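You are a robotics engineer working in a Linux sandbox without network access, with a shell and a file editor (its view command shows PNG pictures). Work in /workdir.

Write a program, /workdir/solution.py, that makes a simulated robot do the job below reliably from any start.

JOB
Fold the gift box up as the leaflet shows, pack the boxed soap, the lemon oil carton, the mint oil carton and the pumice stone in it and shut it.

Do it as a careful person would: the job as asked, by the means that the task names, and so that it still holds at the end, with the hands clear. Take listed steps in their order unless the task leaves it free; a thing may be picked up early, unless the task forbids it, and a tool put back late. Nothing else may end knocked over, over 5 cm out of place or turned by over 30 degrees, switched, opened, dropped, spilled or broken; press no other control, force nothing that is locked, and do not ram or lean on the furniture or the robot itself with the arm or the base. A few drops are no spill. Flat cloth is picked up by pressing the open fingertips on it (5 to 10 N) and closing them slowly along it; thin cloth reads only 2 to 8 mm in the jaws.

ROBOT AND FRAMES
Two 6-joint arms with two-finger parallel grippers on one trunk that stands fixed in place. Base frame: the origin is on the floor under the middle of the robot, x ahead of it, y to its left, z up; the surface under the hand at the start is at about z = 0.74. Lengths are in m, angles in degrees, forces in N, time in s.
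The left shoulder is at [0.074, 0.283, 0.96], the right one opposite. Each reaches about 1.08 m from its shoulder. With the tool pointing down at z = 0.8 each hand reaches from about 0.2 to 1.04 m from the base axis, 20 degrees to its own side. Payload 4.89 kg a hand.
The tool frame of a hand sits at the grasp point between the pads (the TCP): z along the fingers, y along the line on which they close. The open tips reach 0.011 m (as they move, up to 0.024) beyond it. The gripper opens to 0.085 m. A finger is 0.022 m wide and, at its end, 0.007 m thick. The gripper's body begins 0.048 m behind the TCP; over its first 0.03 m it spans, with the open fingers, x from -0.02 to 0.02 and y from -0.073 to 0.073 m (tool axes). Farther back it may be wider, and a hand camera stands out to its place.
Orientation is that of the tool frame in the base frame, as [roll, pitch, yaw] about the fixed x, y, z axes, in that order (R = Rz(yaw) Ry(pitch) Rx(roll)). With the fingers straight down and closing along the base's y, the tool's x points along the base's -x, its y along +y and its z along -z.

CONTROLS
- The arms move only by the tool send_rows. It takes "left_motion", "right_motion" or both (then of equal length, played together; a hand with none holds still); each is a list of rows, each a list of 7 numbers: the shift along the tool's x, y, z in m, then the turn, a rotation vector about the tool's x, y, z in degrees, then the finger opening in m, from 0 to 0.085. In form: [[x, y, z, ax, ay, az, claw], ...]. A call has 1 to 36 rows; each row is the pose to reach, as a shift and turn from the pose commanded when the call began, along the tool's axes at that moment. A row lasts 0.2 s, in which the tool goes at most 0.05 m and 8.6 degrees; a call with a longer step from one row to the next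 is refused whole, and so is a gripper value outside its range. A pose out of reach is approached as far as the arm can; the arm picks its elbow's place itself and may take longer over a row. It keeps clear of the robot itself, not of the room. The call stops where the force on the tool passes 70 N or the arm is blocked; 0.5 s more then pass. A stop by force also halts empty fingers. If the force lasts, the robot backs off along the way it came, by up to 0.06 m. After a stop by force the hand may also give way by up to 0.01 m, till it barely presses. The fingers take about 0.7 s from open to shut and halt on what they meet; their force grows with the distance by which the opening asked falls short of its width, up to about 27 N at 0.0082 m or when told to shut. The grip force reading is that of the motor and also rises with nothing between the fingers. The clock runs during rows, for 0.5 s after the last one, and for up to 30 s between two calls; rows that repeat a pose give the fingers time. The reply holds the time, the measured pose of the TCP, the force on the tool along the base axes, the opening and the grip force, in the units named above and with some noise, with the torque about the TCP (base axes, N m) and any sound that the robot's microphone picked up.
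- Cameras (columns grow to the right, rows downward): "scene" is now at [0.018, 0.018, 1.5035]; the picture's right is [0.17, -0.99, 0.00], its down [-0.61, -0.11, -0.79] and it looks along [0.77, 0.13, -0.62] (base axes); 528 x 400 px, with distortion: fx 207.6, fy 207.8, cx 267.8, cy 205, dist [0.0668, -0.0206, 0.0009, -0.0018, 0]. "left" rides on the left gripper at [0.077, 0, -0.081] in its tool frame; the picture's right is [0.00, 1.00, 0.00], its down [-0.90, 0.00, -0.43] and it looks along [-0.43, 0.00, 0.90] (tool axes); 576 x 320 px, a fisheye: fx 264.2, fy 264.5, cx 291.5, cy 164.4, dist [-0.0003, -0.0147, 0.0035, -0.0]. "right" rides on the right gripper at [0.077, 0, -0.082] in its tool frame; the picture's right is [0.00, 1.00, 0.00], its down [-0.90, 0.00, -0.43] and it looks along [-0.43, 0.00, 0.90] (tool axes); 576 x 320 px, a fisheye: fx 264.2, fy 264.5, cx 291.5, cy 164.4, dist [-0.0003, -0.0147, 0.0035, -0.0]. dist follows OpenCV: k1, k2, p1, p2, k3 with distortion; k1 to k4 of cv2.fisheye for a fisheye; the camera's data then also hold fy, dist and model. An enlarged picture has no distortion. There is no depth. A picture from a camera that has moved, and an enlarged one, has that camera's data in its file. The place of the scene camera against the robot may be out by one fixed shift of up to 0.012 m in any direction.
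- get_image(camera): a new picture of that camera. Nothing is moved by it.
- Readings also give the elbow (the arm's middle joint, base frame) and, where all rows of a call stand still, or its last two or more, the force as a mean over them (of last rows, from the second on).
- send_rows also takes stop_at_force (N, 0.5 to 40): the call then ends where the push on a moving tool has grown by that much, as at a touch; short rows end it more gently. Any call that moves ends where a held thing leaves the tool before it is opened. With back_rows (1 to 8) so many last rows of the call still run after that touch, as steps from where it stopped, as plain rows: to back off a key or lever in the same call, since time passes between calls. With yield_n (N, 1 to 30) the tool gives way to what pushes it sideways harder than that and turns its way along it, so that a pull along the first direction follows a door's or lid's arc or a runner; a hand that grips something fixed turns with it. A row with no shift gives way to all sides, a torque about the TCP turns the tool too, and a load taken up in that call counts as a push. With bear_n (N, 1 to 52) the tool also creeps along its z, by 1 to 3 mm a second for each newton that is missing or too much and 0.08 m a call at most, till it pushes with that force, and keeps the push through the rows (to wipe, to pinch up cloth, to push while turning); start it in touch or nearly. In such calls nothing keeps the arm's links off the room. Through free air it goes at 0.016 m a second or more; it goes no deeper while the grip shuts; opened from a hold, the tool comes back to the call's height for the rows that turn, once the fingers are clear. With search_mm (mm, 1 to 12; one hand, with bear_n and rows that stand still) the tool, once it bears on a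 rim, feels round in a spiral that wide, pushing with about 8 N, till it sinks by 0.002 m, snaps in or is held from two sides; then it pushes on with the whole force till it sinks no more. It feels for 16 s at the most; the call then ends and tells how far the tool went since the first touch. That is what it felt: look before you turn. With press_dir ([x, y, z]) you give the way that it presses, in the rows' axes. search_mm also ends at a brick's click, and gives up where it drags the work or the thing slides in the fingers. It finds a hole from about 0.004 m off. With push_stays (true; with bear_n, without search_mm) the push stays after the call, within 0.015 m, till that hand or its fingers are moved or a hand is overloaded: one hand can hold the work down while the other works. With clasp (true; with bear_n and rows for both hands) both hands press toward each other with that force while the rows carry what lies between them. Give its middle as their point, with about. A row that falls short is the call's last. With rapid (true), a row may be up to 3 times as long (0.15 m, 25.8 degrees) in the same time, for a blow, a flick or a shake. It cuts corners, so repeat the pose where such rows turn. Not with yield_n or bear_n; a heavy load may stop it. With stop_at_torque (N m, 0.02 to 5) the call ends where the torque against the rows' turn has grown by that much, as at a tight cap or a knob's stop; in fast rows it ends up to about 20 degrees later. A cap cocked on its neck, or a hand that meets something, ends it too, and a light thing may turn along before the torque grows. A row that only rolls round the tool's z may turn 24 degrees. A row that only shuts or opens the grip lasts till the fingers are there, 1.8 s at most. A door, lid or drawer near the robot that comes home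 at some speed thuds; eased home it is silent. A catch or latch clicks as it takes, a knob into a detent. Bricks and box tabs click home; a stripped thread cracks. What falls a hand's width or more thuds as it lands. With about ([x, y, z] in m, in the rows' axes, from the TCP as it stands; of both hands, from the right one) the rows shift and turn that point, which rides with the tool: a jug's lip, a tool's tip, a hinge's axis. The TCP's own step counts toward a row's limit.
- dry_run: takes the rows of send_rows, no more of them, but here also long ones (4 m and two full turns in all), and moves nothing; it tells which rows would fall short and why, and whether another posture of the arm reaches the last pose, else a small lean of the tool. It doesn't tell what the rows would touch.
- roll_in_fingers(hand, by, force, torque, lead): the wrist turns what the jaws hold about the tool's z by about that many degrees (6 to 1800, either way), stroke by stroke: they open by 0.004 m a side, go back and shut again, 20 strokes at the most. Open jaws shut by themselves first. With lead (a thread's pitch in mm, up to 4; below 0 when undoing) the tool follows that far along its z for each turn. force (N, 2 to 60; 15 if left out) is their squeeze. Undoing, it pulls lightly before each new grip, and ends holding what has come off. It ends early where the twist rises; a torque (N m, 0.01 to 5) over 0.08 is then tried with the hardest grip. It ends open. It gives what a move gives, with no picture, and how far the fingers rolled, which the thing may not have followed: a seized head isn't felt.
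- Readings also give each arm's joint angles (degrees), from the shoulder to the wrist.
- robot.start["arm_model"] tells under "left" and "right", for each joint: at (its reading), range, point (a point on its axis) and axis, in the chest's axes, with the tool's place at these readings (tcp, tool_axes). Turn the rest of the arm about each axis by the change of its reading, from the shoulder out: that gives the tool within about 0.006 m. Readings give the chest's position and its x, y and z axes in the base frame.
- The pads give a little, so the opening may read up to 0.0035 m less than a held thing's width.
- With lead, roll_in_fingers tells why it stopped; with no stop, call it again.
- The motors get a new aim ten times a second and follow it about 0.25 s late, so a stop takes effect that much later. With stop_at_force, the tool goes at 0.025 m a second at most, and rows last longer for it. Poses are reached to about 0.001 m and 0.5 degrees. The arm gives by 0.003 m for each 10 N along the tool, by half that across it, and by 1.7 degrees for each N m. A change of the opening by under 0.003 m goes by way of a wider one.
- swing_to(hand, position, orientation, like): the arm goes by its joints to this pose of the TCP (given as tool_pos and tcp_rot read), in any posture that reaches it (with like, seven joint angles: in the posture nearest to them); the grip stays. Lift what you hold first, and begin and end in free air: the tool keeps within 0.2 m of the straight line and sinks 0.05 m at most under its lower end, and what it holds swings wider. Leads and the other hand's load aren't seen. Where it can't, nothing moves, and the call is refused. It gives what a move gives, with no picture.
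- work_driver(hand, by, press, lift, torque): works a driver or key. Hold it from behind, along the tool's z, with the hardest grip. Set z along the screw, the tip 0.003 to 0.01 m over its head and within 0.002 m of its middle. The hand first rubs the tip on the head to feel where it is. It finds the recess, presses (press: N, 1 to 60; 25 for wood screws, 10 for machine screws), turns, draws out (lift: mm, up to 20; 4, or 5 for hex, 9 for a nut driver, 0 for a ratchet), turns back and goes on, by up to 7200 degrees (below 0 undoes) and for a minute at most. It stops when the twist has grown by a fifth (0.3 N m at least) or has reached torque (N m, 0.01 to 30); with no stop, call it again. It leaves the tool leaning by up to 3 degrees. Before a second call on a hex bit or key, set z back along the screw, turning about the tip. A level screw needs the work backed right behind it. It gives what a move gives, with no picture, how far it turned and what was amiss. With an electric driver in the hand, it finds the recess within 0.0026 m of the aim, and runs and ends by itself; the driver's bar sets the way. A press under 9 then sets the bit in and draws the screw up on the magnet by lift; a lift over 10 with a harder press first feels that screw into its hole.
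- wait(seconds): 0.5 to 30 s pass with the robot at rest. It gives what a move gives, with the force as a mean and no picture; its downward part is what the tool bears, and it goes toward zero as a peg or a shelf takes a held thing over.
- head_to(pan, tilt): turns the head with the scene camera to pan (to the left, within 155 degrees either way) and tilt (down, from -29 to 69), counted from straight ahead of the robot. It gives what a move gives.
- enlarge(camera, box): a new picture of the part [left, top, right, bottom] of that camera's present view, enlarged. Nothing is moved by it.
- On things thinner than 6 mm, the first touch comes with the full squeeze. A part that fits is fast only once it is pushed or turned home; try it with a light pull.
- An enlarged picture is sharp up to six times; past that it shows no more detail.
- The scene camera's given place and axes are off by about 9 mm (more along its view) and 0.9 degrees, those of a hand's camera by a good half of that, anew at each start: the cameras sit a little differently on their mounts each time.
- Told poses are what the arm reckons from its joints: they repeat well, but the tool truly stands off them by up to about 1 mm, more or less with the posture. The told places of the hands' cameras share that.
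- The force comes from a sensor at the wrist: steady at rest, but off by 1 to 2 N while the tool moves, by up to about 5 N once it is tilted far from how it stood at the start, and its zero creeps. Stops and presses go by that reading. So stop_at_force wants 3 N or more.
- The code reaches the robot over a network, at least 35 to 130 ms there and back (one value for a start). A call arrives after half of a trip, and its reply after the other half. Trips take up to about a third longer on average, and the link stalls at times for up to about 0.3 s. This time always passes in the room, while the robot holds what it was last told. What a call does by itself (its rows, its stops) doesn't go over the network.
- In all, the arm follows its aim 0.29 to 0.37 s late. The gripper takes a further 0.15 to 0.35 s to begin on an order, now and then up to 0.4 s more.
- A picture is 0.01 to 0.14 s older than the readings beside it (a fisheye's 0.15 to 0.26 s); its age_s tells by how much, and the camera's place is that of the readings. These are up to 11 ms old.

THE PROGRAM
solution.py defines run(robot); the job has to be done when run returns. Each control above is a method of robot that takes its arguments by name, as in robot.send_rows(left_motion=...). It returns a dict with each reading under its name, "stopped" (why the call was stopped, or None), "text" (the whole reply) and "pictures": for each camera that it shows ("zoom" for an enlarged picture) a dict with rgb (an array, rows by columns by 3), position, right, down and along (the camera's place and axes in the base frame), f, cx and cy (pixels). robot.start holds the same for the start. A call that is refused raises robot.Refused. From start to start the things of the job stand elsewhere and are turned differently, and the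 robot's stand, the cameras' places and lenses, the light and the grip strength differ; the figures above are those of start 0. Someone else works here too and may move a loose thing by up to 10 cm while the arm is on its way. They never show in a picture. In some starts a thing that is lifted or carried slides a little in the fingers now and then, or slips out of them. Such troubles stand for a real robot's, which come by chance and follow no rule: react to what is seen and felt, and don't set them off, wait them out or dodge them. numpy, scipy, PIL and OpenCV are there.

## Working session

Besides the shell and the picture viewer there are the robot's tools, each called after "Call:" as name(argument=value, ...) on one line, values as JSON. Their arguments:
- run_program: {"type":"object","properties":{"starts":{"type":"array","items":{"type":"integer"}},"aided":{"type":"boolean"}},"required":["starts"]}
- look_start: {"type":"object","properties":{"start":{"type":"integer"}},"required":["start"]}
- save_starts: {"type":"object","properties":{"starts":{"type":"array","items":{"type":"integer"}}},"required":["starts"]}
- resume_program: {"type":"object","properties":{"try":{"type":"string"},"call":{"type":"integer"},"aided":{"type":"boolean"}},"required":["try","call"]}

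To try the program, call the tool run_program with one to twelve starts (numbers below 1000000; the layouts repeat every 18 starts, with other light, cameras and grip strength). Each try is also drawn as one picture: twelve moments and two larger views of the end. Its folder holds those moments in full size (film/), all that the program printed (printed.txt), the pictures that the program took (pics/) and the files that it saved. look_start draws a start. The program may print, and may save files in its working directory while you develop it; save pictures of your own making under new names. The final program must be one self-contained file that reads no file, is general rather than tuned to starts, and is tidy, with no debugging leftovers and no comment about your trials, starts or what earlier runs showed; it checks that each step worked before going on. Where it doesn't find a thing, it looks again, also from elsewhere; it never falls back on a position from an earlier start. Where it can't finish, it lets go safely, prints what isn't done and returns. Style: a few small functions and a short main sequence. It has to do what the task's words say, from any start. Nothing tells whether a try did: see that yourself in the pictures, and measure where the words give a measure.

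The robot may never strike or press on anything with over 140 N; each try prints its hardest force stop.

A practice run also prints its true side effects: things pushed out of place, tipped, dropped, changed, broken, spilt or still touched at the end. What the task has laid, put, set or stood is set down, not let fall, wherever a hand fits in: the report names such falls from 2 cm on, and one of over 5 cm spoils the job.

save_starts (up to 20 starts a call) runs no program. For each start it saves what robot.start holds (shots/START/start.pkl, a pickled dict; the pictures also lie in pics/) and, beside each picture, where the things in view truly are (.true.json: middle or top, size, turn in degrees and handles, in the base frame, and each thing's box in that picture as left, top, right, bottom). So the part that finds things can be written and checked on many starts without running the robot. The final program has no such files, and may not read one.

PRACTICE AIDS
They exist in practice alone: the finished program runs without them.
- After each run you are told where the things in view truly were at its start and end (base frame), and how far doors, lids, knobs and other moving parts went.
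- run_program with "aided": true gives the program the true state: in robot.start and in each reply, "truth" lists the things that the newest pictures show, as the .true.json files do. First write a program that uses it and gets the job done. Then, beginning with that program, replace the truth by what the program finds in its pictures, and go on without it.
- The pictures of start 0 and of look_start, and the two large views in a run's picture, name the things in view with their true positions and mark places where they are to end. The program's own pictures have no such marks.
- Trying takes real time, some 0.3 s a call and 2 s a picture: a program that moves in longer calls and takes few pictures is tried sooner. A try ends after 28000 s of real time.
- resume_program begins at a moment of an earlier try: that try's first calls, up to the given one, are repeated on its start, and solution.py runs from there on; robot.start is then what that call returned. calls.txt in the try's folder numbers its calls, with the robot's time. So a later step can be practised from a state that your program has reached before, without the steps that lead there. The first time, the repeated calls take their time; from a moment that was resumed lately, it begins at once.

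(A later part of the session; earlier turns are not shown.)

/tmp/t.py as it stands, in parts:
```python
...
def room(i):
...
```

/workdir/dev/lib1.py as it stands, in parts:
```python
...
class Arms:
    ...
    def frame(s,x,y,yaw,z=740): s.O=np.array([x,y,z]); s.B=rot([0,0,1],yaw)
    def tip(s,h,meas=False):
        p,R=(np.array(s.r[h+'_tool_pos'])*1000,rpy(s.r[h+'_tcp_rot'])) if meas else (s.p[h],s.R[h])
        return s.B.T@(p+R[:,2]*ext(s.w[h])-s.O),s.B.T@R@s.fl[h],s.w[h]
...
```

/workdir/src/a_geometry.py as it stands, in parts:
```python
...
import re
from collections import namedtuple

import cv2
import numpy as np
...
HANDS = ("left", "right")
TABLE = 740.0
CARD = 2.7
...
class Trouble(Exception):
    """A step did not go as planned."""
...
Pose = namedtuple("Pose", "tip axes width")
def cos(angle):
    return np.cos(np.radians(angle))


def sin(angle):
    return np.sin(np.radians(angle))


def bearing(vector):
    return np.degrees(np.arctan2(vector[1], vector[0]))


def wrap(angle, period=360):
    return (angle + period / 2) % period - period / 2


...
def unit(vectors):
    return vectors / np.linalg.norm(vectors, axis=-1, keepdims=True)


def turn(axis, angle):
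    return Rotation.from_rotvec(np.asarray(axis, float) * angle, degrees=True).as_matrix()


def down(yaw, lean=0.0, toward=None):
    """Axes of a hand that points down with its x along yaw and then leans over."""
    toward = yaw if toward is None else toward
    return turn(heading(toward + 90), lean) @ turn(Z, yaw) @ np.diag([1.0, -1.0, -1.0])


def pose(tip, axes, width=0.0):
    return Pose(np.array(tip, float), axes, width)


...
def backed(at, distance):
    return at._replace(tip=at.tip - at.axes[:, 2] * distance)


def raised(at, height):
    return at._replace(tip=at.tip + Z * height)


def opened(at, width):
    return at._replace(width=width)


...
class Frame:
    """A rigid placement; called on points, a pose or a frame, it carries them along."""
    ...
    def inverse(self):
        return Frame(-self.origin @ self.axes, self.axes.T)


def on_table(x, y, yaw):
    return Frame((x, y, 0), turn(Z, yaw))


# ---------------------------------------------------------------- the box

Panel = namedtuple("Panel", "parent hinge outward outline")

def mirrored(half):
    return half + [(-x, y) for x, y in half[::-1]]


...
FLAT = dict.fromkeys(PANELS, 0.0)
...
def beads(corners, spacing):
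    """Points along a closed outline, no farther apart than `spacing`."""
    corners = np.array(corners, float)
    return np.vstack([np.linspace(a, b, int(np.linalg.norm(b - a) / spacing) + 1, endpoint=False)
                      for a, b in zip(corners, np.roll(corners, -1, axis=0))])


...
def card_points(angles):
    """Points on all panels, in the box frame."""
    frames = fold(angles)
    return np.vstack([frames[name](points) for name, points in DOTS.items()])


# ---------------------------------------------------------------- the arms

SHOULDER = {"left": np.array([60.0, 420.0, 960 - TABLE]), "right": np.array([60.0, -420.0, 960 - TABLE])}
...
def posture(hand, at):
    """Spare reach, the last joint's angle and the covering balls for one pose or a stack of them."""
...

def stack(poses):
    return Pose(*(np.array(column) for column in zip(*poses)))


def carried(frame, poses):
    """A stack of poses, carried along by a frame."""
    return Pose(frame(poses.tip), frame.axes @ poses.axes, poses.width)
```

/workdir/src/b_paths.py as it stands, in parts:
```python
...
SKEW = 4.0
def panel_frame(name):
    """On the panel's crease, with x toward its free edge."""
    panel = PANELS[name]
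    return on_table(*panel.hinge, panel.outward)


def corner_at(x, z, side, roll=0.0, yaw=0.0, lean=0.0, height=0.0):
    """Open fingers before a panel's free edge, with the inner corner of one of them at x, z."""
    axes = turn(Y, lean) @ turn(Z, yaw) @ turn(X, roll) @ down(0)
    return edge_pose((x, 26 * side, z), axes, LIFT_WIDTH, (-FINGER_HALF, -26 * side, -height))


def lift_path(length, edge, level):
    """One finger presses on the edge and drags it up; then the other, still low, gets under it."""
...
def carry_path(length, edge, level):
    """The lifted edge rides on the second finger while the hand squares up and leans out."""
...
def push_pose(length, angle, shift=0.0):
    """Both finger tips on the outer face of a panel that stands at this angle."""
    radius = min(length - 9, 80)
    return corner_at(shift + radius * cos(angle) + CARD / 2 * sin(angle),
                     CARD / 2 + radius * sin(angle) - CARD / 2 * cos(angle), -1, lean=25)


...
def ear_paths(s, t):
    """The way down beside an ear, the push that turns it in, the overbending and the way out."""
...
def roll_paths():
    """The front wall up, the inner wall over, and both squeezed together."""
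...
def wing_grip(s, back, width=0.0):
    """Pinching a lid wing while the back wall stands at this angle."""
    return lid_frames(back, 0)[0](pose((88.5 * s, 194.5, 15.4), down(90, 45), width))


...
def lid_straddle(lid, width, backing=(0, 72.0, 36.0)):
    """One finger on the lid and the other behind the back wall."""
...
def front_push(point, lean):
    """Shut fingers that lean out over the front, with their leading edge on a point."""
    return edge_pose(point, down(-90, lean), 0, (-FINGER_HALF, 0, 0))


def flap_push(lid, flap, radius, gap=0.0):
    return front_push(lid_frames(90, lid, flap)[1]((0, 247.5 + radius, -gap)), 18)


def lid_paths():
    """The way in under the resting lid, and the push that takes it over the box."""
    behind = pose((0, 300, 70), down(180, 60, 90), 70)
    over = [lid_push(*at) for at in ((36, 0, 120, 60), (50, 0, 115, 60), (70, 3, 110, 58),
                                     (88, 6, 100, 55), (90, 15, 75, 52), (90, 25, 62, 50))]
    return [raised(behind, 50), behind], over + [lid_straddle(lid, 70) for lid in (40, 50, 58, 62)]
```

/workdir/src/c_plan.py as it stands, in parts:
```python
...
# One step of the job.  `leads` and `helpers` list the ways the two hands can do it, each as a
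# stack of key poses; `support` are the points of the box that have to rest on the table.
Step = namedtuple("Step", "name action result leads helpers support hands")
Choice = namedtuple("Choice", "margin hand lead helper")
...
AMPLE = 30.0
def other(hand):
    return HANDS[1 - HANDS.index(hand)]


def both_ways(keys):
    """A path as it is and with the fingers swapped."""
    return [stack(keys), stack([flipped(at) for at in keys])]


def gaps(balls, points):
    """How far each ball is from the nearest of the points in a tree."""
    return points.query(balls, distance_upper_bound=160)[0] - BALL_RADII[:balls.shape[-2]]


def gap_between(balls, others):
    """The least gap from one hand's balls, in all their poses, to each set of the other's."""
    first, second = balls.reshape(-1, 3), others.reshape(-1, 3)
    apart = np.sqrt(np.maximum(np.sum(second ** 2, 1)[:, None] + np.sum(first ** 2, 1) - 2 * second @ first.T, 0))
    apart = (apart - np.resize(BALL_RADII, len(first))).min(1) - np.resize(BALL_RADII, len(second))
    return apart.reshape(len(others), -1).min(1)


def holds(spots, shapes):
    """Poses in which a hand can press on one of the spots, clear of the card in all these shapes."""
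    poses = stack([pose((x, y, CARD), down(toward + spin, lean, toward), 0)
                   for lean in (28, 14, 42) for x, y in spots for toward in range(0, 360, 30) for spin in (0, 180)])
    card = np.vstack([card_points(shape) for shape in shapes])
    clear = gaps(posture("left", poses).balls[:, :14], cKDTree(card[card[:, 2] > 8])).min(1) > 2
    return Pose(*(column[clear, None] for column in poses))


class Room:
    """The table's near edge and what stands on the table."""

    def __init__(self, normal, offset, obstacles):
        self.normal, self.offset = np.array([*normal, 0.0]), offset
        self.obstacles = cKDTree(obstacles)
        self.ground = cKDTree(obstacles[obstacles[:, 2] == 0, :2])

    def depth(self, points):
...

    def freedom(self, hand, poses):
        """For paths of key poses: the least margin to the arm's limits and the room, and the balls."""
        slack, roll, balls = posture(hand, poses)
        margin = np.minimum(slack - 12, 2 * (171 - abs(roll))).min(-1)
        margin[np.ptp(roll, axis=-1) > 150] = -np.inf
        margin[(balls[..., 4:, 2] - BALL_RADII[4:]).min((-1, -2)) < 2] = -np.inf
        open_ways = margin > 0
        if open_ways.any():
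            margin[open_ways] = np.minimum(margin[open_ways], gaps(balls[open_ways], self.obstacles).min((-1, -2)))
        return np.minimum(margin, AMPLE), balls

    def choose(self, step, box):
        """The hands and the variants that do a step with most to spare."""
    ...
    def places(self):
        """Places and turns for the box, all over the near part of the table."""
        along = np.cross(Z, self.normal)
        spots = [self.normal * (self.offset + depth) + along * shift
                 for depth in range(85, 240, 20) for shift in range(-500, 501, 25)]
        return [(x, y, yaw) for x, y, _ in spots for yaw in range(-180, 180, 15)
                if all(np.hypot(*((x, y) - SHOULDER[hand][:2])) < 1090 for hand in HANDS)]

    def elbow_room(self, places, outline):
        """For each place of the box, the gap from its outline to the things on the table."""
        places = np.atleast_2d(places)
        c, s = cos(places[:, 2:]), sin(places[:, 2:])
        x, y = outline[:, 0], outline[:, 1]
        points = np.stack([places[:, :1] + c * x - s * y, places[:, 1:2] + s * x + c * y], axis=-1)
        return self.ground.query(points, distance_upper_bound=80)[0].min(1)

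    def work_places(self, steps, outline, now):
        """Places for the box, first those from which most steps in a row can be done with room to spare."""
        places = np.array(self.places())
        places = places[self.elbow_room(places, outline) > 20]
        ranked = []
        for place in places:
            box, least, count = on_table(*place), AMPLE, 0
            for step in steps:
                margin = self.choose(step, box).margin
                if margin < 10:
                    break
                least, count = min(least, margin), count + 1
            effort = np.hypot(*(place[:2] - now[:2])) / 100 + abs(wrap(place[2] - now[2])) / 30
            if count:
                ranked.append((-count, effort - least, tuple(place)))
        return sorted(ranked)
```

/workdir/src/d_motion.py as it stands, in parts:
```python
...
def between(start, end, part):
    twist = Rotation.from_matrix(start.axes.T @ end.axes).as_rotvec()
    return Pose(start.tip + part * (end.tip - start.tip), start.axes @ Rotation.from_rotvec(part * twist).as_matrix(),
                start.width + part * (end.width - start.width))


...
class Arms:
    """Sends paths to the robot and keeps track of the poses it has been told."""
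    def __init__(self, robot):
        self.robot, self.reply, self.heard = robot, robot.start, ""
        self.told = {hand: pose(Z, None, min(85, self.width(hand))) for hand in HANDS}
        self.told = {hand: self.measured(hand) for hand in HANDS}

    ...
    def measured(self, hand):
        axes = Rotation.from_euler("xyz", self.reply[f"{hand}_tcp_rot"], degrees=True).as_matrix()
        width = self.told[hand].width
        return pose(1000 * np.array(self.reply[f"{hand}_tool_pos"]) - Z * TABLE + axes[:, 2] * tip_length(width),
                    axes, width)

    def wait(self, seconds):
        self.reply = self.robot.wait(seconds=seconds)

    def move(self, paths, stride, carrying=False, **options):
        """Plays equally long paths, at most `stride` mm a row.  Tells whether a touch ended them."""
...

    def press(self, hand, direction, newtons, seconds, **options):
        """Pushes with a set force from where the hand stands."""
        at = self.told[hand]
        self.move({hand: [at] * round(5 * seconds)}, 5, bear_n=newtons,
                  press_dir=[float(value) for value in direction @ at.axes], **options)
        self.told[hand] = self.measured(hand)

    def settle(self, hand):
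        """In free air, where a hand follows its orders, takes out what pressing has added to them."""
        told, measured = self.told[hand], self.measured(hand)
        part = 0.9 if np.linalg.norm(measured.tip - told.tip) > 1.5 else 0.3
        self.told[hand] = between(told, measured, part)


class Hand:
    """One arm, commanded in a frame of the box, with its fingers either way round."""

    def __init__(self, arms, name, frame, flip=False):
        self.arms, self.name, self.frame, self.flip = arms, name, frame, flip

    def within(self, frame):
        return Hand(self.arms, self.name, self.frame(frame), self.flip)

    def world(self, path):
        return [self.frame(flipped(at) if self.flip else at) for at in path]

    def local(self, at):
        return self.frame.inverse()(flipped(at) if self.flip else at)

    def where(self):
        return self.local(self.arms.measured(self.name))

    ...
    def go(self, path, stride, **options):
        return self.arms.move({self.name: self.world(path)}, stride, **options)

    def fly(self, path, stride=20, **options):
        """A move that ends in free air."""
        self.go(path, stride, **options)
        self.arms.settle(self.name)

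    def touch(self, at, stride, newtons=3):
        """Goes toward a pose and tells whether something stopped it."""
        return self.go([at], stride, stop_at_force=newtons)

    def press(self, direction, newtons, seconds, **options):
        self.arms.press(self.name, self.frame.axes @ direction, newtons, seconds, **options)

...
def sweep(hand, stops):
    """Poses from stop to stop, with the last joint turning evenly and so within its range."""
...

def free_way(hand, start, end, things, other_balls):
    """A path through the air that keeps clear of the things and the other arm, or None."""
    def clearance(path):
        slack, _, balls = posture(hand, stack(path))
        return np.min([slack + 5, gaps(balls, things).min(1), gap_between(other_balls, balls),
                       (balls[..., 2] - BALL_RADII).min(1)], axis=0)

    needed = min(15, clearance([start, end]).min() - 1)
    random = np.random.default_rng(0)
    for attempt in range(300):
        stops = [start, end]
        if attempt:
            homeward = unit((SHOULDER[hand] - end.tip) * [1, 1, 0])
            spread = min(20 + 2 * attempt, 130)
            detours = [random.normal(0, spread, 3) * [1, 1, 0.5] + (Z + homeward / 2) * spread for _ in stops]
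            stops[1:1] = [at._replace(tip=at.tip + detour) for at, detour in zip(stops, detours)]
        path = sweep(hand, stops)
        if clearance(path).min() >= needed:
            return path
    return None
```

View /workdir/start0/pics/000_scene.png

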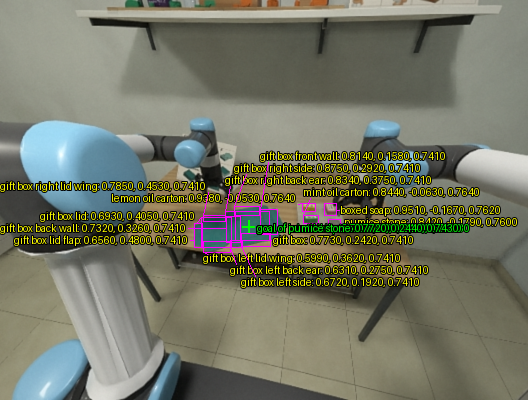

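```bash
cd /workdir; python3 - <<'E'
import re
p='src/a_geometry.py'; s=open(p).read()
s=s.replace("from collections import namedtuple\n","from collections import namedtuple\nfrom functools import partial\n")
s=s.replace('''def stack(poses):
    return Pose(*(np.array(column) for column in zip(*poses)))
''','''def stack(poses):
    return Pose(*(np.array(column) for column in zip(*poses)))


def pick(poses, index):
    return Pose(*(column[index] for column in poses))
''')
s=s.replace('''def on_table(x, y, yaw):
    return Frame((x, y, 0), turn(Z, yaw))
''','''def on_table(x, y, yaw):
    return Frame((x, y, 0), turn(Z, yaw))


def place_of(frame):
    return np.array([*frame.origin[:2], bearing(frame.axes[:, 0])])
''')
s=s.replace('''# ---------------------------------------------------------------- the arms
''','''# ---------------------------------------------------------------- the goods

BOARD = 9.0
Good = namedtuple("Good", "size slot")
GOODS = {
    "boxed soap": Good((72, 46, 26), (-37, -19)),
    "lemon oil carton": Good((68, 30, 30), (-41, 34)),
    "mint oil carton": Good((68, 30, 30), (41, 34)),
    "pumice stone": Good((58, 38, 23), (43, -19)),
}


def block_points(size):
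    """Points on the sides of a block that stands on its frame's origin."""
    rim = beads(mirrored([(size[0] / 2, -size[1] / 2), (size[0] / 2, size[1] / 2)]), 10)
    return np.array([(x, y, z) for x, y in rim for z in (size[2] / 2, size[2])])


# ---------------------------------------------------------------- the arms
''')
open(p,'w').write(s)

p='src/d_motion.py'; s=open(p).read()
s=s.replace('''        self.told = {hand: pose(Z, None, min(85, self.width(hand))) for hand in HANDS}
''','''        self.things = cKDTree([(0, 0, -TABLE)])
        self.told = {hand: pose(Z, None, min(85, self.width(hand))) for hand in HANDS}
''')
s=s.replace('''        self.told[hand] = between(told, measured, part)

''','''        self.told[hand] = between(told, measured, part)

    def balls(self, hand):
        return posture(hand, self.told[hand]).balls

    def travel(self, hand, end, **options):
        """Goes through the air, round the things and the other arm."""
        path = free_way(hand, self.told[hand], end, self.things, self.balls(other(hand)))
        if path is None:
            raise Trouble(f"no free way for the {hand} hand")
        self.move({hand: path}, 45, **options)
        self.settle(hand)

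''')
s=s.replace('''    """One arm, commanded in a frame of the box, with its fingers either way round."""

    def __init__(self, arms, name, frame, flip=False):
        self.arms, self.name, self.frame, self.flip = arms, name, frame, flip

    def within(self, frame):
        return Hand(self.arms, self.name, self.frame(frame), self.flip)
''','''    """One arm, commanded in some frame.  In the odd ways of a step its fingers are swapped."""

    def __init__(self, arms, name, frame, way=0):
        self.arms, self.name, self.frame, self.way, self.flip = arms, name, frame, way, way % 2

    def within(self, frame):
        return Hand(self.arms, self.name, self.frame(frame), self.way)
''')
s=s.replace('''    def touch(self, at, stride, newtons=3):''','''    def travel(self, at, **options):
        self.arms.travel(self.name, *self.world([at]), **options)

    def touch(self, at, stride, newtons=3):''')
open(p,'w').write(s)

p='src/c_plan.py'; s=open(p).read()
s=s.replace('''# stack of key poses; `support` are the points of the box that have to rest on the table.
Step = namedtuple("Step", "name action result leads helpers support hands")''','''# stack of key poses; `support` are the points of the box that have to rest on the table.
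Step = namedtuple("Step", "name action check result leads helpers support hands")''')
s=s.replace('''    poses = stack([pose((x, y, CARD), down(toward + spin, lean, toward), 0)
                   for lean in (28, 14, 42) for x, y in spots for toward in range(0, 360, 30) for spin in (0, 180)])
    card = np.vstack([card_points(shape) for shape in shapes])
    clear = gaps(posture("left", poses).balls[:, :14], cKDTree(card[card[:, 2] > 8])).min(1) > 2
    return Pose(*(column[clear, None] for column in poses))
''','''    poses = stack([pose((x, y, CARD + 2), down(toward + spin, lean, toward), width)
                   for lean in leans for x, y in spots for toward in range(0, 360, 30) for spin in (0, 180)])
    card = np.vstack([card_points(shape) for shape in shapes])
    clear = gaps(posture("left", poses).balls[:, :14], cKDTree(card[card[:, 2] > 8])).min(1) > 2
    return pick(poses, (clear, None))
''').replace("def holds(spots, shapes):","def holds(spots, shapes, leans=(28, 14, 42), width=0):")
i=s.index("    def work_places")
s=s[:i]+'''    def workable(self, steps, place, needed):
        """How many steps in a row can be done at a place, and their least margin."""
        box, least, count = on_table(*place), AMPLE, 0
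        for step in steps:
            margin = self.choose(step, box).margin
            if margin < needed:
                # A box with goods in it stays where it is, so packing and shutting go together.
                return min(count, max(0, len(steps) - len(GOODS) - 1)), least
            least, count = min(least, margin), count + 1
        return count, least

    def work_place(self, steps, outline, now):
        """The place where most steps in a row can be done, how many they are, and its margin."""
        places = self.places()
        ranked = []
        for place in places[self.elbow_room(places, outline) > 20]:
            count, least = self.workable(steps, place, 10)
            ranked.append((-count, effort(now, place) - least, tuple(place), least))
        count, _, place, least = min(ranked)
        return np.array(place), -count, least

    def slide_toward(self, outline, now, goal):
        """The end of the first leg of a way along which the box can slide to the goal."""
        needed = min(15, self.elbow_room(now, outline)[0] - 2)
        places = self.places()
        places = places[self.elbow_room(places, outline) > 20]
        places = places[effort(now, places) > 0.3]
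        for via in [goal, *places[np.argsort(effort(now, places) + effort(places, goal))]]:
            way = [start + part * difference(start, end) for start, end in ((now, via), (via, goal))
                   for part in np.linspace(0, 1, 12)]
            if self.elbow_room(way, outline).min() >= needed:
                return via
        raise Trouble("there is no room to slide the box")
'''
s=s.replace('''        return [(x, y, yaw) for x, y, _ in spots for yaw in range(-180, 180, 15)
                if all(np.hypot(*((x, y) - SHOULDER[hand][:2])) < 1090 for hand in HANDS)]''','''        return np.array([(x, y, yaw) for x, y, _ in spots for yaw in range(-180, 180, 15)
                         if all(np.hypot(*((x, y) - SHOULDER[hand][:2])) < 1090 for hand in HANDS)])''')
s=s.replace('''class Room:''','''def difference(start, end):
    """From one place of the box to another, turning the short way."""
    change = np.array(end - start, float)
    change[..., 2] = wrap(change[..., 2])
    return change


def effort(start, end):
    return np.linalg.norm(difference(start, end) / [100, 100, 30], axis=-1)


class Room:''')
open(p,'w').write(s)
E
cat > src/e_actions.py <<'E'


# ---------------------------------------------------------------- folding

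def pin(hand, at):
    """Presses the box to the table until this hand is moved again."""
    hand.travel(backed(raised(at, 8), 65))
    if hand.touch(raised(at, 8), 8, 5):
        raise Trouble("the holding hand met something on its way down")
    hand.press(-Z, 22, 1, push_stays=True)


def lift_edge(hand, length):
    """Feels for the table and a flat panel's free edge, and lifts the edge.  Returns where it was."""
    start = corner_at(length + 8, 0, 1, yaw=SKEW)
    hand.travel(raised(start, 75))
    hand.fly([raised(start, 7)])
    level = hand.where().tip[2] + 0.7 if hand.touch(raised(start, -3), 3) else -0.5
    hand.go([raised(start, level)], 5)
    if not hand.touch(corner_at(length - 8, level, 1, yaw=SKEW), 1.5):
        raise Trouble("the edge of a panel was not felt")
    edge = length + 8 + hand.where().tip[0] - start.tip[0]
    hand.go(lift_path(length, edge, level), 20)
    hand.go(carry_path(length, edge, level), 20)
    return edge


def crease(name, length, top, newtons, job, hand, _):
    """Bends a panel up to the angle `top`; pressing it there for a while makes the crease keep."""
    hand, shift = hand.within(panel_frame(name)), 0.0
    first = 62 if length < 60 else 44
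    if job.shape[name] < 25:
        shift = lift_edge(hand, length) - length
    else:
        first = min(first, job.shape[name] - 10)
        behind = corner_at(length + 15, 12, -1, lean=25)
        hand.travel(raised(behind, 65))
        hand.fly([behind])
    hand.go([push_pose(length, angle, shift) for angle in (*np.arange(first, top, 8), top)], 12)
    if newtons:
        hand.press(np.array([-sin(top), 0, cos(top)]), newtons, 5)
    leave = [push_pose(length, angle, shift) for angle in (135, 120, 105, 90, 75, 60) if angle <= top]
    hand.fly(leave + [raised(push_pose(length + 12, 55), 45)])


def fold_ear(s, t, job, hand, _):
    approach, push, bend, leave = ear_paths(s, t)
    hand.travel(approach[0])
    hand.fly(approach[1:])
    hand.go(push, 6)
    hand.go(bend, 5)
    job.arms.wait(4)
    hand.fly(leave, 10)


def roll_in(job, hand, _):
    """Rolls the inner wall over the ears and presses its tabs home."""
    approach, rise, over, squeeze = roll_paths()
    hand.travel(approach[0])
    hand.fly(approach[1:])
    hand.go(rise, 8)
    hand.go(over, 4)
    hand.go([at for at in squeeze for _ in range(3)], 4)
    hand.grip(0)
    hand.grip(30)
    over_rim = pose((0, -68, 52), down(0))
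    hand.fly([opened(raised(over_rim, 15), 30)] + [raised(over_rim, 15)] * 4 + [over_rim])
    hand.press(-Z, 20, 3)
    hand.fly([raised(over_rim, 50)])


def raise_back(job, hand, _):
    """Swings the back wall up by one of the lid's wings."""
    s = (-1, 1)[hand.way // 2]
    hand.travel(backed(wing_grip(s, 0, 30), 60))
    hand.fly([wing_grip(s, 0, 30)])
    if hand.grip(0) < 0.8:
        hand.grip(30)
        raise Trouble("the lid's wing was missed")
    hand.go([wing_grip(s, back) for back in range(5, 91, 5)], 20)
    job.arms.wait(4)
    hand.go([wing_grip(s, back) for back in range(85, 54, -5)], 20)
    hand.grip(30)
    hand.fly([backed(wing_grip(s, 55, 30), 60)])


def shut(job, back_hand, front_hand):
    """One hand folds the lid over while the other stops the box and then tucks the flap in."""
    approach, over = lid_paths()
    stop = front_push((0, -74, 38), 35)
    aside = front_push((0, -100, 38), 35)
    front_hand.travel(raised(aside, 55))
    front_hand.fly([aside, stop])
    back_hand.travel(approach[0])
    back_hand.fly(approach[1:])
    back_hand.go(over, 8)
    front_hand.fly([aside, pose((0, -120, 125), down(-90, 18))])
    back_hand, front_hand = (hand.within(on_table(0, -7, 0)) for hand in (back_hand, front_hand))
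    back_hand.go([lid_straddle(62, 70)], 2)
    front_hand.fly([flap_push(60, 35, 29, 20)])
    front_hand.go([flap_push(*at) for at in ((60, 45, 29), (60, 60, 27), (60, 75, 25), (61, 90, 23), (62, 108, 21))], 3)
    for lid, radius, width in ((66, 21, 67), (71, 21, 64), (76, 20, 61), (80, 16, 61)):
        job.arms.move({front_hand.name: front_hand.world([flap_push(lid, 108, radius)] * 2),
                       back_hand.name: back_hand.world([lid_straddle(lid + 1, width)] * 2)}, 3)
    back_hand.go([lid_straddle(84, 61)], 3)
    front_hand.fly([pose((0, -100, 70), down(-90, 18))])
    back_hand.go([lid_straddle(lid, 61) for lid in (86, 90)], 3)
    front_hand.fly([front_push((0, -80, 75), 18), front_push((0, -58, 70), 18), front_push((0, -58, 53), 18)])
    front_hand.press(-Z, 10, 4)
    front_hand.fly([front_push((0, -58, 110), 18)])
    back_hand.fly([pose((0, 80, 120), lid_straddle(90, 61).axes, 70)], 10)


# ---------------------------------------------------------------- packing

def grips(name):
    """The ways to hold one of the goods, in its frame: across it or by its ends, upright or leaning."""
    length, width, height = GOODS[name].size
    return [pose((0, 0, height - 13), down(yaw + spin, lean, yaw), across)
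            for yaw, across in ((0, width), (180, width), (90, length), (270, length))
            for lean in (0, 15, 30) for spin in (0, 180)]


def slot_frames(name):
    return [Frame((*GOODS[name].slot, CARD), turn(Z, yaw)) for yaw in (0, 180)]


def ajar(grip):
    return opened(grip, min(85, grip.width + 26))


def picks(job, name, hand):
    """The grips in which a hand can take one of the goods, each with its margin."""
    others = cKDTree(job.goods_points(but=name))
    paths = carried(job.goods[name], stack([stack([ajar(at), raised(ajar(at), 70)]) for at in grips(name)]))
    margins, balls = job.room.freedom(hand, paths, low=False)
    margins = np.minimum(margins, gaps(balls, others).min((-1, -2)) + 10)
    return [(margin, at) for margin, at in zip(margins, grips(name)) if margin > 0]


def plan_carry(job, name, hand):
    """The grip and the way round in the slot that leave most to spare."""
    options = []
    for (spare, grip), slot in itertools.product(picks(job, name, hand), slot_frames(name)):
        path = stack([job.box(slot(raised(grip, height))) for height in (0, 70)])
        margin = min(spare, job.room.freedom(hand, stack([path]))[0][0])
        if margin > 0:
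            crosswise = grip.width == GOODS[name].size[1]
            options.append((margin + 20 * crosswise - 10 * grip.axes[2, 2], grip, slot))
    if not options:
        raise Trouble(f"the {name} cannot be reached")
    return max(options, key=lambda option: option[0])[1:]


def take(job, name, arm):
    """Picks one of the goods up, looking at it again from close by.  Returns the grip and the slot."""
    for _ in range(4):
        grip, slot = plan_carry(job, name, arm)
        hand = Hand(job.arms, arm, job.goods[name])
        hand.travel(raised(ajar(grip), 70))
        job.look_at_goods(arm)
        if effort(place_of(hand.frame), place_of(job.goods[name])) < 0.2:
            break
    hand = Hand(job.arms, arm, job.goods[name])
    hand.fly([raised(ajar(grip), 70), raised(ajar(grip), 22)])
    if hand.touch(ajar(grip), 6, 6):
        raise Trouble(f"the fingers met something beside the {name}")
    hand.go([opened(grip, grip.width + 8)] * 2, 20)
    if abs(hand.grip(grip.width - 12) - grip.width) > 6:
        hand.grip(ajar(grip).width)
        raise Trouble(f"the {name} was not gripped squarely")
    return grip, slot


def pack(name, job, hand, _):
    grip, slot = take(job, name, hand.name)
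    holding = hand.local(job.arms.told[hand.name])
    placed = slot(job.goods[name].inverse()(hand.frame(holding)))
    hand.fly([raised(holding, 65)], 15, carrying=True)
    hand.travel(raised(placed, 72), carrying=True)
    if job.arms.width(hand.name) < grip.width - 6:
        raise Trouble(f"the {name} slipped out of the fingers")
    hand.fly([raised(placed, 72)], carrying=True)
    hand.touch(raised(placed, -4), 6, 5)
    if hand.where().tip[2] > placed.tip[2] + 12:
        raise Trouble(f"the {name} does not go down into its place")
    hand.grip(grip.width + 7)
    hand.fly([raised(hand.where(), 75)], 12)


# ---------------------------------------------------------------- sliding the box

def slide(job, goal):
    """Presses the open finger tips on the box's floor and takes it some way toward the goal."""
    now = place_of(job.box)
    change = difference(now, goal)
    change /= max(1, np.hypot(*change[:2]) / 150, abs(change[2]) / 50)
    frames = [on_table(*now + part * change * [1, 1, 1.1]) for part in np.linspace(0, 1, 5)]
    ways = holds([(0, 0)], [job.shape], (0, 15, 30), 80)
    paths = stack([stack([frame(pick(ways, (index, 0))) for frame in frames]) for index in range(len(ways.tip))])
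    margins = {hand: job.room.freedom(hand, paths)[0] for hand in HANDS}
    hand = max(HANDS, key=lambda name: margins[name].max())
    if margins[hand].max() <= 0:
        raise Trouble("no hand can slide the box there")
    at = pick(ways, (margins[hand].argmax(), 0))
    hand = Hand(job.arms, hand, job.box)
    pin(hand, at, 10)
    at = hand.where()
    rows = int(max(np.hypot(*change[:2]) / 4.5, abs(change[2]) / 1.5, 3))
    path = [on_table(*now + part * change * [1, 1, 1.1])(at) for part in np.linspace(0, 1, rows + 1)[1:]]
    job.arms.press(hand.name, -Z, 10, path)
    job.lift_off(hand.name)
E
cat > src/f_steps.py <<'E'


# ---------------------------------------------------------------- the steps of the job

FLOOR_SPOTS = [(0, 0), (-35, 0), (35, 0), (0, 35), (0, -25), (-35, 30), (35, 30), (-35, -25), (35, -25)]
LID_SPOTS = [(0, 180), (-30, 180), (30, 180), (0, 205), (0, 155)]
FLOOR_SUPPORT = np.array([(x, y, 0) for x in (-80, 80) for y in (-66, 66)], float)
LID_SUPPORT = np.vstack([FLOOR_SUPPORT, [(-80, 235, 0), (80, 235, 0)]])


def stands(name, least, job):
    return job.shape[name] >= least


def is_packed(name, job):
    return job.is_packed(name)


def list_steps(job):
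    """The steps, in the leaflet's order."""
    steps, shape = [], dict(FLAT)

    def add(name, action, check, result, leads, spots=None, passing=(), support=FLOOR_SUPPORT, helpers=None, hands=HANDS):
        shapes = [dict(shape), {**shape, **dict(passing)}, {**shape, **result}]
        shape.update(result)
        steps.append(Step(name, action, check, result, stack(leads), holds(spots, shapes) if spots else helpers, support, hands))

    def add_crease(name, length, top, newtons, rest, least, spots=FLOOR_SPOTS, support=FLOOR_SUPPORT):
        start = corner_at(length + 8, 0, 1, yaw=SKEW)
        keys = [raised(start, 75), start, push_pose(length, 60), push_pose(length, top)]
        add(f"fold the {name}", partial(crease, name, length, top, newtons), partial(stands, name, least), {name: rest},
            both_ways([panel_frame(name)(at) for at in keys]), spots, {name: top}, support)

    for side in HANDS:
        add_crease(f"{side} side", 43.3, 143, 11, 83, 76)
    for (s, side), (t, end) in itertools.product(((1, "right"), (-1, "left")), ((-1, "front"), (1, "back"))):
        approach, push, bend, _ = ear_paths(s, t)
        name = f"{side} {end} ear"
        add(f"fold the {name}", partial(fold_ear, s, t), partial(stands, name, 70), {name: 86},
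            both_ways([*approach, push[-1], bend[3], bend[-1]]), FLOOR_SPOTS, {name: 150})
    add_crease("front", 92, 92, 0, 45, 30)
    approach, rise, over, squeeze = roll_paths()
    add("roll the inner wall in", roll_in, partial(stands, "front", 80),
        {"front": 89, "rim": 86, "inner": 93, "left side": 89, "right side": 89, "left front ear": 90, "right front ear": 90},
        both_ways([approach[0], rise[-1], over[-1], squeeze[2], squeeze[-1]]), FLOOR_SPOTS, {"front": 90, "rim": 80})
    for side in HANDS:
        add_crease(f"{side} wing", 35, 140, 8, 84, 78, LID_SPOTS, LID_SUPPORT)
    add_crease("flap", 34.5, 105, 0, 50, 35, LID_SPOTS, LID_SUPPORT)
    swings = [[backed(wing_grip(s, 0, 30), 60)] + [wing_grip(s, back) for back in (0, 30, 60, 90)] for s in (-1, 1)]
    add("raise the back wall", raise_back, partial(stands, "back", 28), {"back": 39},
        both_ways(swings[0]) + both_ways(swings[1]), FLOOR_SPOTS, {"back": 90})
    for name in GOODS:
        hand = min(HANDS, key=lambda hand: np.linalg.norm(job.goods[name].origin - SHOULDER[hand]))
        leads = [stack([slot(raised(grip, height)) for height in (0, 70)])
                 for _, grip in picks(job, name, hand) for slot in slot_frames(name)]
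        add(f"pack the {name}", partial(pack, name), partial(is_packed, name), {}, leads, hands=[hand])
    approach, over = lid_paths()
    add("shut the box", shut, partial(stands, "lid", 84), {"back": 88, "lid": 92, "flap": 86},
        both_ways([*approach, over[2], over[5], lid_straddle(90, 61)]),
        helpers=stack(both_ways([front_push((0, -74, 38), 35), flap_push(60, 35, 29, 20), flap_push(80, 108, 16)])))
    return steps
E
rm src/e_steps.py; grep -n "lid_straddle" -A8 src/b_paths.py | head -20
```

```text
106:def lid_straddle(lid, width, backing=(0, 72.0, 36.0)):
107-    """One finger on the lid and the other behind the back wall."""
108-    frame = lid_frames(90, lid)[0]
109-    offset, along = backing - frame((0, 114.5, 0)), frame.axes[:, 1]
110-    distance = offset @ along + np.sqrt(width ** 2 - offset @ offset + (offset @ along) ** 2)
111-    span = along * distance - offset
112-    return lid_push(90, lid, distance, np.degrees(np.arctan2(span[2], -span[1])), width)
113-
114-
--
129:    return [raised(behind, 50), behind], over + [lid_straddle(lid, 70) for lid in (40, 50, 58, 62)]
```

```bash
cd /workdir; python3 - <<'E'
p='src/d_motion.py'; s=open(p).read()
old=s[s.index("    def press(self, hand, direction"):s.index("    def settle")]
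s=s.replace(old,'''    def press(self, hand, direction, newtons, path, **options):
        """Pushes with a set force all along a path."""
        self.move({hand: path}, 20, bear_n=newtons,
                  press_dir=[float(value) for value in direction @ self.told[hand].axes], **options)
        self.told[hand] = self.measured(hand)

''')
s=s.replace('''        self.arms.press(self.name, self.frame.axes @ direction, newtons, seconds, **options)''','''        still = [self.arms.told[self.name]] * round(5 * seconds)
        self.arms.press(self.name, self.frame.axes @ direction, newtons, still, **options)''')
s=s.replace('''    def travel(self, hand, end, **options):
        """Goes through the air, round the things and the other arm."""
        path = free_way(hand, self.told[hand], end, self.things, self.balls(other(hand)))
        if path is None:
            raise Trouble(f"no free way for the {hand} hand")
        self.move({hand: path}, 45, **options)
        self.settle(hand)
''','''    def travel(self, hand, end, carrying=False):
        """Goes through the air, round the things and the other arm."""
        path = free_way(hand, self.told[hand], end, self.things, self.balls(other(hand)), 35 if carrying else 18)
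        self.move({hand: path}, 45, carrying)
        self.settle(hand)

    def withdraw(self, hand):
        """Draws a hand that is down among the things back along its fingers."""
        at = self.told[hand]
        if at.tip[2] < 60:
            self.move({hand: [backed(at, 75)]}, 15)
            self.settle(hand)
''')
i=s.index("def free_way")
s=s[:i]+'''def free_way(hand, start, end, things, other_balls, wanted):
    """A path through the air that keeps clear of the things, the table and the other arm."""
    def clearance(poses):
        slack, _, balls = posture(hand, poses)
        return np.min([slack + 5, gaps(balls, things).min(1), gap_between(other_balls, balls),
                       (balls[..., 2] - BALL_RADII).min(1)], axis=0)

    at_ends = clearance(stack([start, end]))
    random, tried = np.random.default_rng(0), []
    for attempt in range(200):
        stops = [start, end]
        if attempt:
            homeward = unit((SHOULDER[hand] - end.tip) * [1, 1, 0])
            spread = min(20 + 3 * attempt, 130)
            detours = [random.normal(0, spread, 3) * [1, 1, 0.5] + (Z + homeward / 2) * spread for _ in stops]
            stops[1:1] = [at._replace(tip=at.tip + detour) for at, detour in zip(stops, detours)]
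        path = sweep(hand, stops)
        poses = stack(path)
        from_ends = np.linalg.norm(poses.tip[:, None] - [start.tip, end.tip], axis=-1)
        needed = np.minimum(wanted, (at_ends - 3 + 0.15 * from_ends).min(1))
        tried.append(((clearance(poses) - needed).min(), path))
        if tried[-1][0] >= 0:
            break
    spare, path = max(tried, key=lambda option: option[0])
    if spare < -10:
        raise Trouble(f"there is no free way for the {hand} hand")
    return path
'''
open(p,'w').write(s)

p='src/e_actions.py'; s=open(p).read()
s=s.replace("def pin(hand, at):","def pin(hand, at, newtons):").replace("hand.press(-Z, 22, 1, push_stays=True)","hand.press(-Z, newtons, 1, push_stays=True)")
s=s.replace("job.room.freedom(hand, paths, low=False)","job.room.freedom(hand, paths, others)")
s=s.replace('''    margins, balls = job.room.freedom(hand, paths, others)
    margins = np.minimum(margins, gaps(balls, others).min((-1, -2)) + 10)
''','''    margins = job.room.freedom(hand, paths, others)[0]
''')
s=s.replace("    others = cKDTree(job.goods_points(but=name))\n","    others = cKDTree(np.vstack([job.room.tall, job.box(card_points(job.shape)), job.goods_points(but=name)]))\n")
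s=s.replace("    job.lift_off(hand.name)\n","    job.arms.withdraw(hand.name)\n    job.stand_back(hand.name)\n")
open(p,'w').write(s)

p='src/c_plan.py'; s=open(p).read()
s=s.replace("    def freedom(self, hand, poses):","    def freedom(self, hand, poses, obstacles=None):")
s=s.replace('''            margin[open_ways] = np.minimum(margin[open_ways], gaps(balls[open_ways], self.obstacles).min((-1, -2)))''','''            apart = gaps(balls[open_ways], self.obstacles if obstacles is None else obstacles)
            margin[open_ways] = np.minimum(margin[open_ways], apart.min((-1, -2)))''')
s=s.replace('''        self.obstacles = cKDTree(obstacles)
''','''        self.obstacles, self.tall = cKDTree(obstacles), obstacles[obstacles[:, 2] > 50]
''')
open(p,'w').write(s)
E
cat > src/h_main.py <<'E'


# ---------------------------------------------------------------- the job

class Job:
    """The arms, the cameras and all that is known of the room, the box and the goods."""

    def __init__(self, robot):
        self.arms = Arms(robot)
        self.eyes = Eyes(robot, self.arms)
        self.room = self.box = None
        self.shape, self.goods = dict(FLAT), {}

    def survey(self):
        for hand in HANDS:
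            self.arms.travel(hand, pose((430, -520 * INWARD[hand], 280), down(180), 85))
        self.room, self.box, self.goods = self.eyes.survey()
        self.note_things()
        self.stand_back(*HANDS)
        self.look()

    def goods_points(self, but=None):
        return np.vstack([frame(block_points(GOODS[name].size)) for name, frame in self.goods.items() if name != but])

    def note_things(self):
        card = self.box(card_points(self.shape))
        self.arms.things = cKDTree(np.vstack([self.room.obstacles.data, card, self.goods_points()]))

    def stand_back(self, *hands):
        """Takes hands to where they hide nothing and their cameras see the box."""
        for hand in hands:
            ahead = unit(self.box.origin)
            offset = -190 * ahead - 290 * INWARD[hand] * np.cross(Z, ahead)
            self.arms.travel(hand, pose(self.box.origin + offset + 270 * Z, down(bearing(offset), 22), 85))

    def look(self, expected=()):
        self.box, self.shape = self.eyes.find_box(self.box, self.shape, dict(expected))
        self.note_things()

    def look_at_goods(self, hand):
        self.goods.update(self.eyes.find_goods(hand, self.goods))
        self.note_things()

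    def is_packed(self, name):
        self.look_at_goods(None)
        x, y, z = self.box.inverse()(self.goods[name].origin)
        return abs(x) < 60 and abs(y) < 55 and z < 10

    def make_room(self, steps):
        """Slides the box, where need be, to a place at which the next steps can be done."""
        if self.room.workable(steps, place_of(self.box), 6)[0]:
            return
        outline = card_points(self.shape)
        goal, count, least = self.room.work_place(steps, outline, place_of(self.box))
        if not count:
            raise Trouble("there is no place within reach for it")
        for _ in range(12):
            slide(self, self.room.slide_toward(outline, place_of(self.box), goal))
            self.look()
            if self.room.workable(steps[:count], place_of(self.box), min(15, least - 3))[0] == count:
                return

    def attempt(self, step):
        choice = self.room.choose(step, self.box)
        if choice.margin <= 0:
            raise Trouble("it is out of reach")
        helper = other(choice.hand)
        if step.helpers is not None and step.helpers.tip.shape[1] == 1:
            pin(Hand(self.arms, helper, self.box), pick(step.helpers, (choice.helper, 0)), 22)
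            self.look()
        step.action(self, Hand(self.arms, choice.hand, self.box, choice.lead),
                    Hand(self.arms, helper, self.box, choice.helper or 0))
        self.shape.update(step.result)
        self.clear(choice.hand, helper)

    def clear(self, *hands):
        self.note_things()
        for hand in hands:
            self.arms.withdraw(hand)
            self.stand_back(hand)

    def do_next(self, steps):
        """Does the first of the steps, and again until it is seen to have worked."""
        step = steps[0]
        for _ in range(4):
            try:
                self.make_room(steps)
                self.attempt(step)
            except Trouble as trouble:
                print(f"{step.name}: {trouble}")
                self.clear(*HANDS)
            self.look(step.result)
            if step.check(self):
                return
        raise Trouble(f"could not {step.name}")


def run(robot):
    job, steps = Job(robot), []
    try:
        job.survey()
        steps = list_steps(job)
        while steps:
            job.do_next(steps)
            steps.pop(0)
        print("The box is folded, packed and shut.")
    except (Trouble, robot.Refused) as trouble:
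        print(f"Stopped: {trouble}.  Not done:", ", ".join(step.name for step in steps) or "everything")
E
cat > dev/truth_eyes.py <<'E'

import pickle, time
TN={'front':'front wall','rim':'wall top','inner':'inner wall','back':'back wall','lid':'lid','flap':'lid flap'}
for _s in HANDS:
    TN.update({f'{_s} side':f'{_s} side',f'{_s} front ear':f'{_s} front ear',f'{_s} back ear':f'{_s} back ear',f'{_s} wing':f'{_s} lid wing'})
def tframe(t,z=0): return Frame((t['centre'][0]*1000,t['centre'][1]*1000,z),turn(Z,t['yaw']))
def brief(shape): return ' '.join(f"{''.join(w[0] for w in n.split()) if ' ' in n else n[:3]}={a:.0f}" for n,a in shape.items() if abs(a)>2)
class Eyes:
    PICS=True
    def __init__(s,robot,arms):
        s.robot,s.arms,s.T,s.n=robot,arms,{},0; s.take(robot.start)
    def take(s,r):
        new={t['name']:t for t in r.get('truth',[])}; s.T.update(new); return new
    def zoom(s,point,half):
        P=s.P; q=(point+Z*TABLE)/1000-P['position']; z=q@P['along']; a,b=q@P['right']/z,q@P['down']/z
        g=1+P['dist'][0]*(a*a+b*b); x,y=P['cx']+P['f']*a*g,P['cy']+P['f']*b*g; d=half/1000*P['f']/z
        return s.robot.enlarge(camera='scene',box=[int(x-d*1.32),int(y-d),int(x+d*1.32),int(y+d)])
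    def save(s,tag,replies):
        s.n+=1; T={}
        for r in replies: T.update(s.take(r))
        pickle.dump(dict(pictures=[(k,p) for r in replies for k,p in r['pictures'].items()],truth=T,told={h:tuple(s.arms.measured(h)) for h in HANDS}),open(f'look{s.n:03d}_{tag}.pkl','wb'))
        return T
    def survey(s):
        r=s.robot.get_image(camera='scene'); s.P=r['pictures']['scene']; s.save('survey',[r])
        g=s.T['goods board']; F=tframe(g); a,c=g['size'][0]*500,g['size'][1]*500
        P=[F([(x,y,z) for x in np.linspace(-a,a,23) for y in np.linspace(-c,c,23)]) for z in (0,9)]
        P.append(np.array([(1080,y,z) for y in range(200,700,20) for z in range(0,300,20)]))
        return Room((1,0),595,np.vstack(P)),tframe(s.T['gift box']),s.find_goods(None,None)
    def find_box(s,box,shape,expected):
        rs=[s.zoom(box((0,50,0)),200)]+[s.robot.get_image(camera=h) for h in HANDS if s.PICS and s.arms.told[h].tip[2]>200]
        T=s.save('box',rs); shape=dict(shape)
        for n,k in TN.items():
            if 'gift box '+k in T: shape[n]=T['gift box '+k]['now']
        box=tframe(s.T['gift box']); print(f"t={s.arms.reply['t']:.0f} look{s.n}",place_of(box).round(),brief(shape),s.arms.heard); s.arms.heard=''
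        return box,shape
    def find_goods(s,hand,goods):
        if hand: s.save('goods',[s.robot.get_image(camera=hand)])
        return {n:tframe(s.T[n],s.T[n]['foot_top_z'][0]*1000-TABLE) for n in GOODS}
E
cat > dev/trace.py <<'E'

def _trace():
    a=Job.attempt
    def attempt(self,step):
        c=self.room.choose(step,self.box); h=''
        if c.helper is not None:
            z=-step.helpers.axes[c.helper,0][:,2]; h=(step.helpers.tip[c.helper,0,:2].round(),round(bearing(z)),round(np.degrees(np.arccos(z[2]))))
        print('==',step.name,round(c.margin) if c.hand else None,c.hand,c.lead,h); return a(self,step)
    Job.attempt=attempt
    s=slide
    def sl(job,goal): print('   slide',np.round(goal)); return s(job,goal)
    globals()['slide']=sl
_trace()
E
cat > dev/build.sh <<'E'
#!/bin/bash
# usage: build.sh [extra dev files]; vision file from $EYES
cd /workdir; cat src/a_*.py src/b_*.py src/c_*.py src/d_*.py src/e_*.py src/f_*.py ${EYES:-src/g_*.py} src/h_*.py "$@" > solution.py; python3 -m py_compile solution.py && rm -rf __pycache__; wc -l solution.py
E
chmod +x dev/build.sh; EYES=dev/truth_eyes.py dev/build.sh dev/trace.py; python3 -m pyflakes solution.py 2>/dev/null | head
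```

```text
1192 solution.py
```

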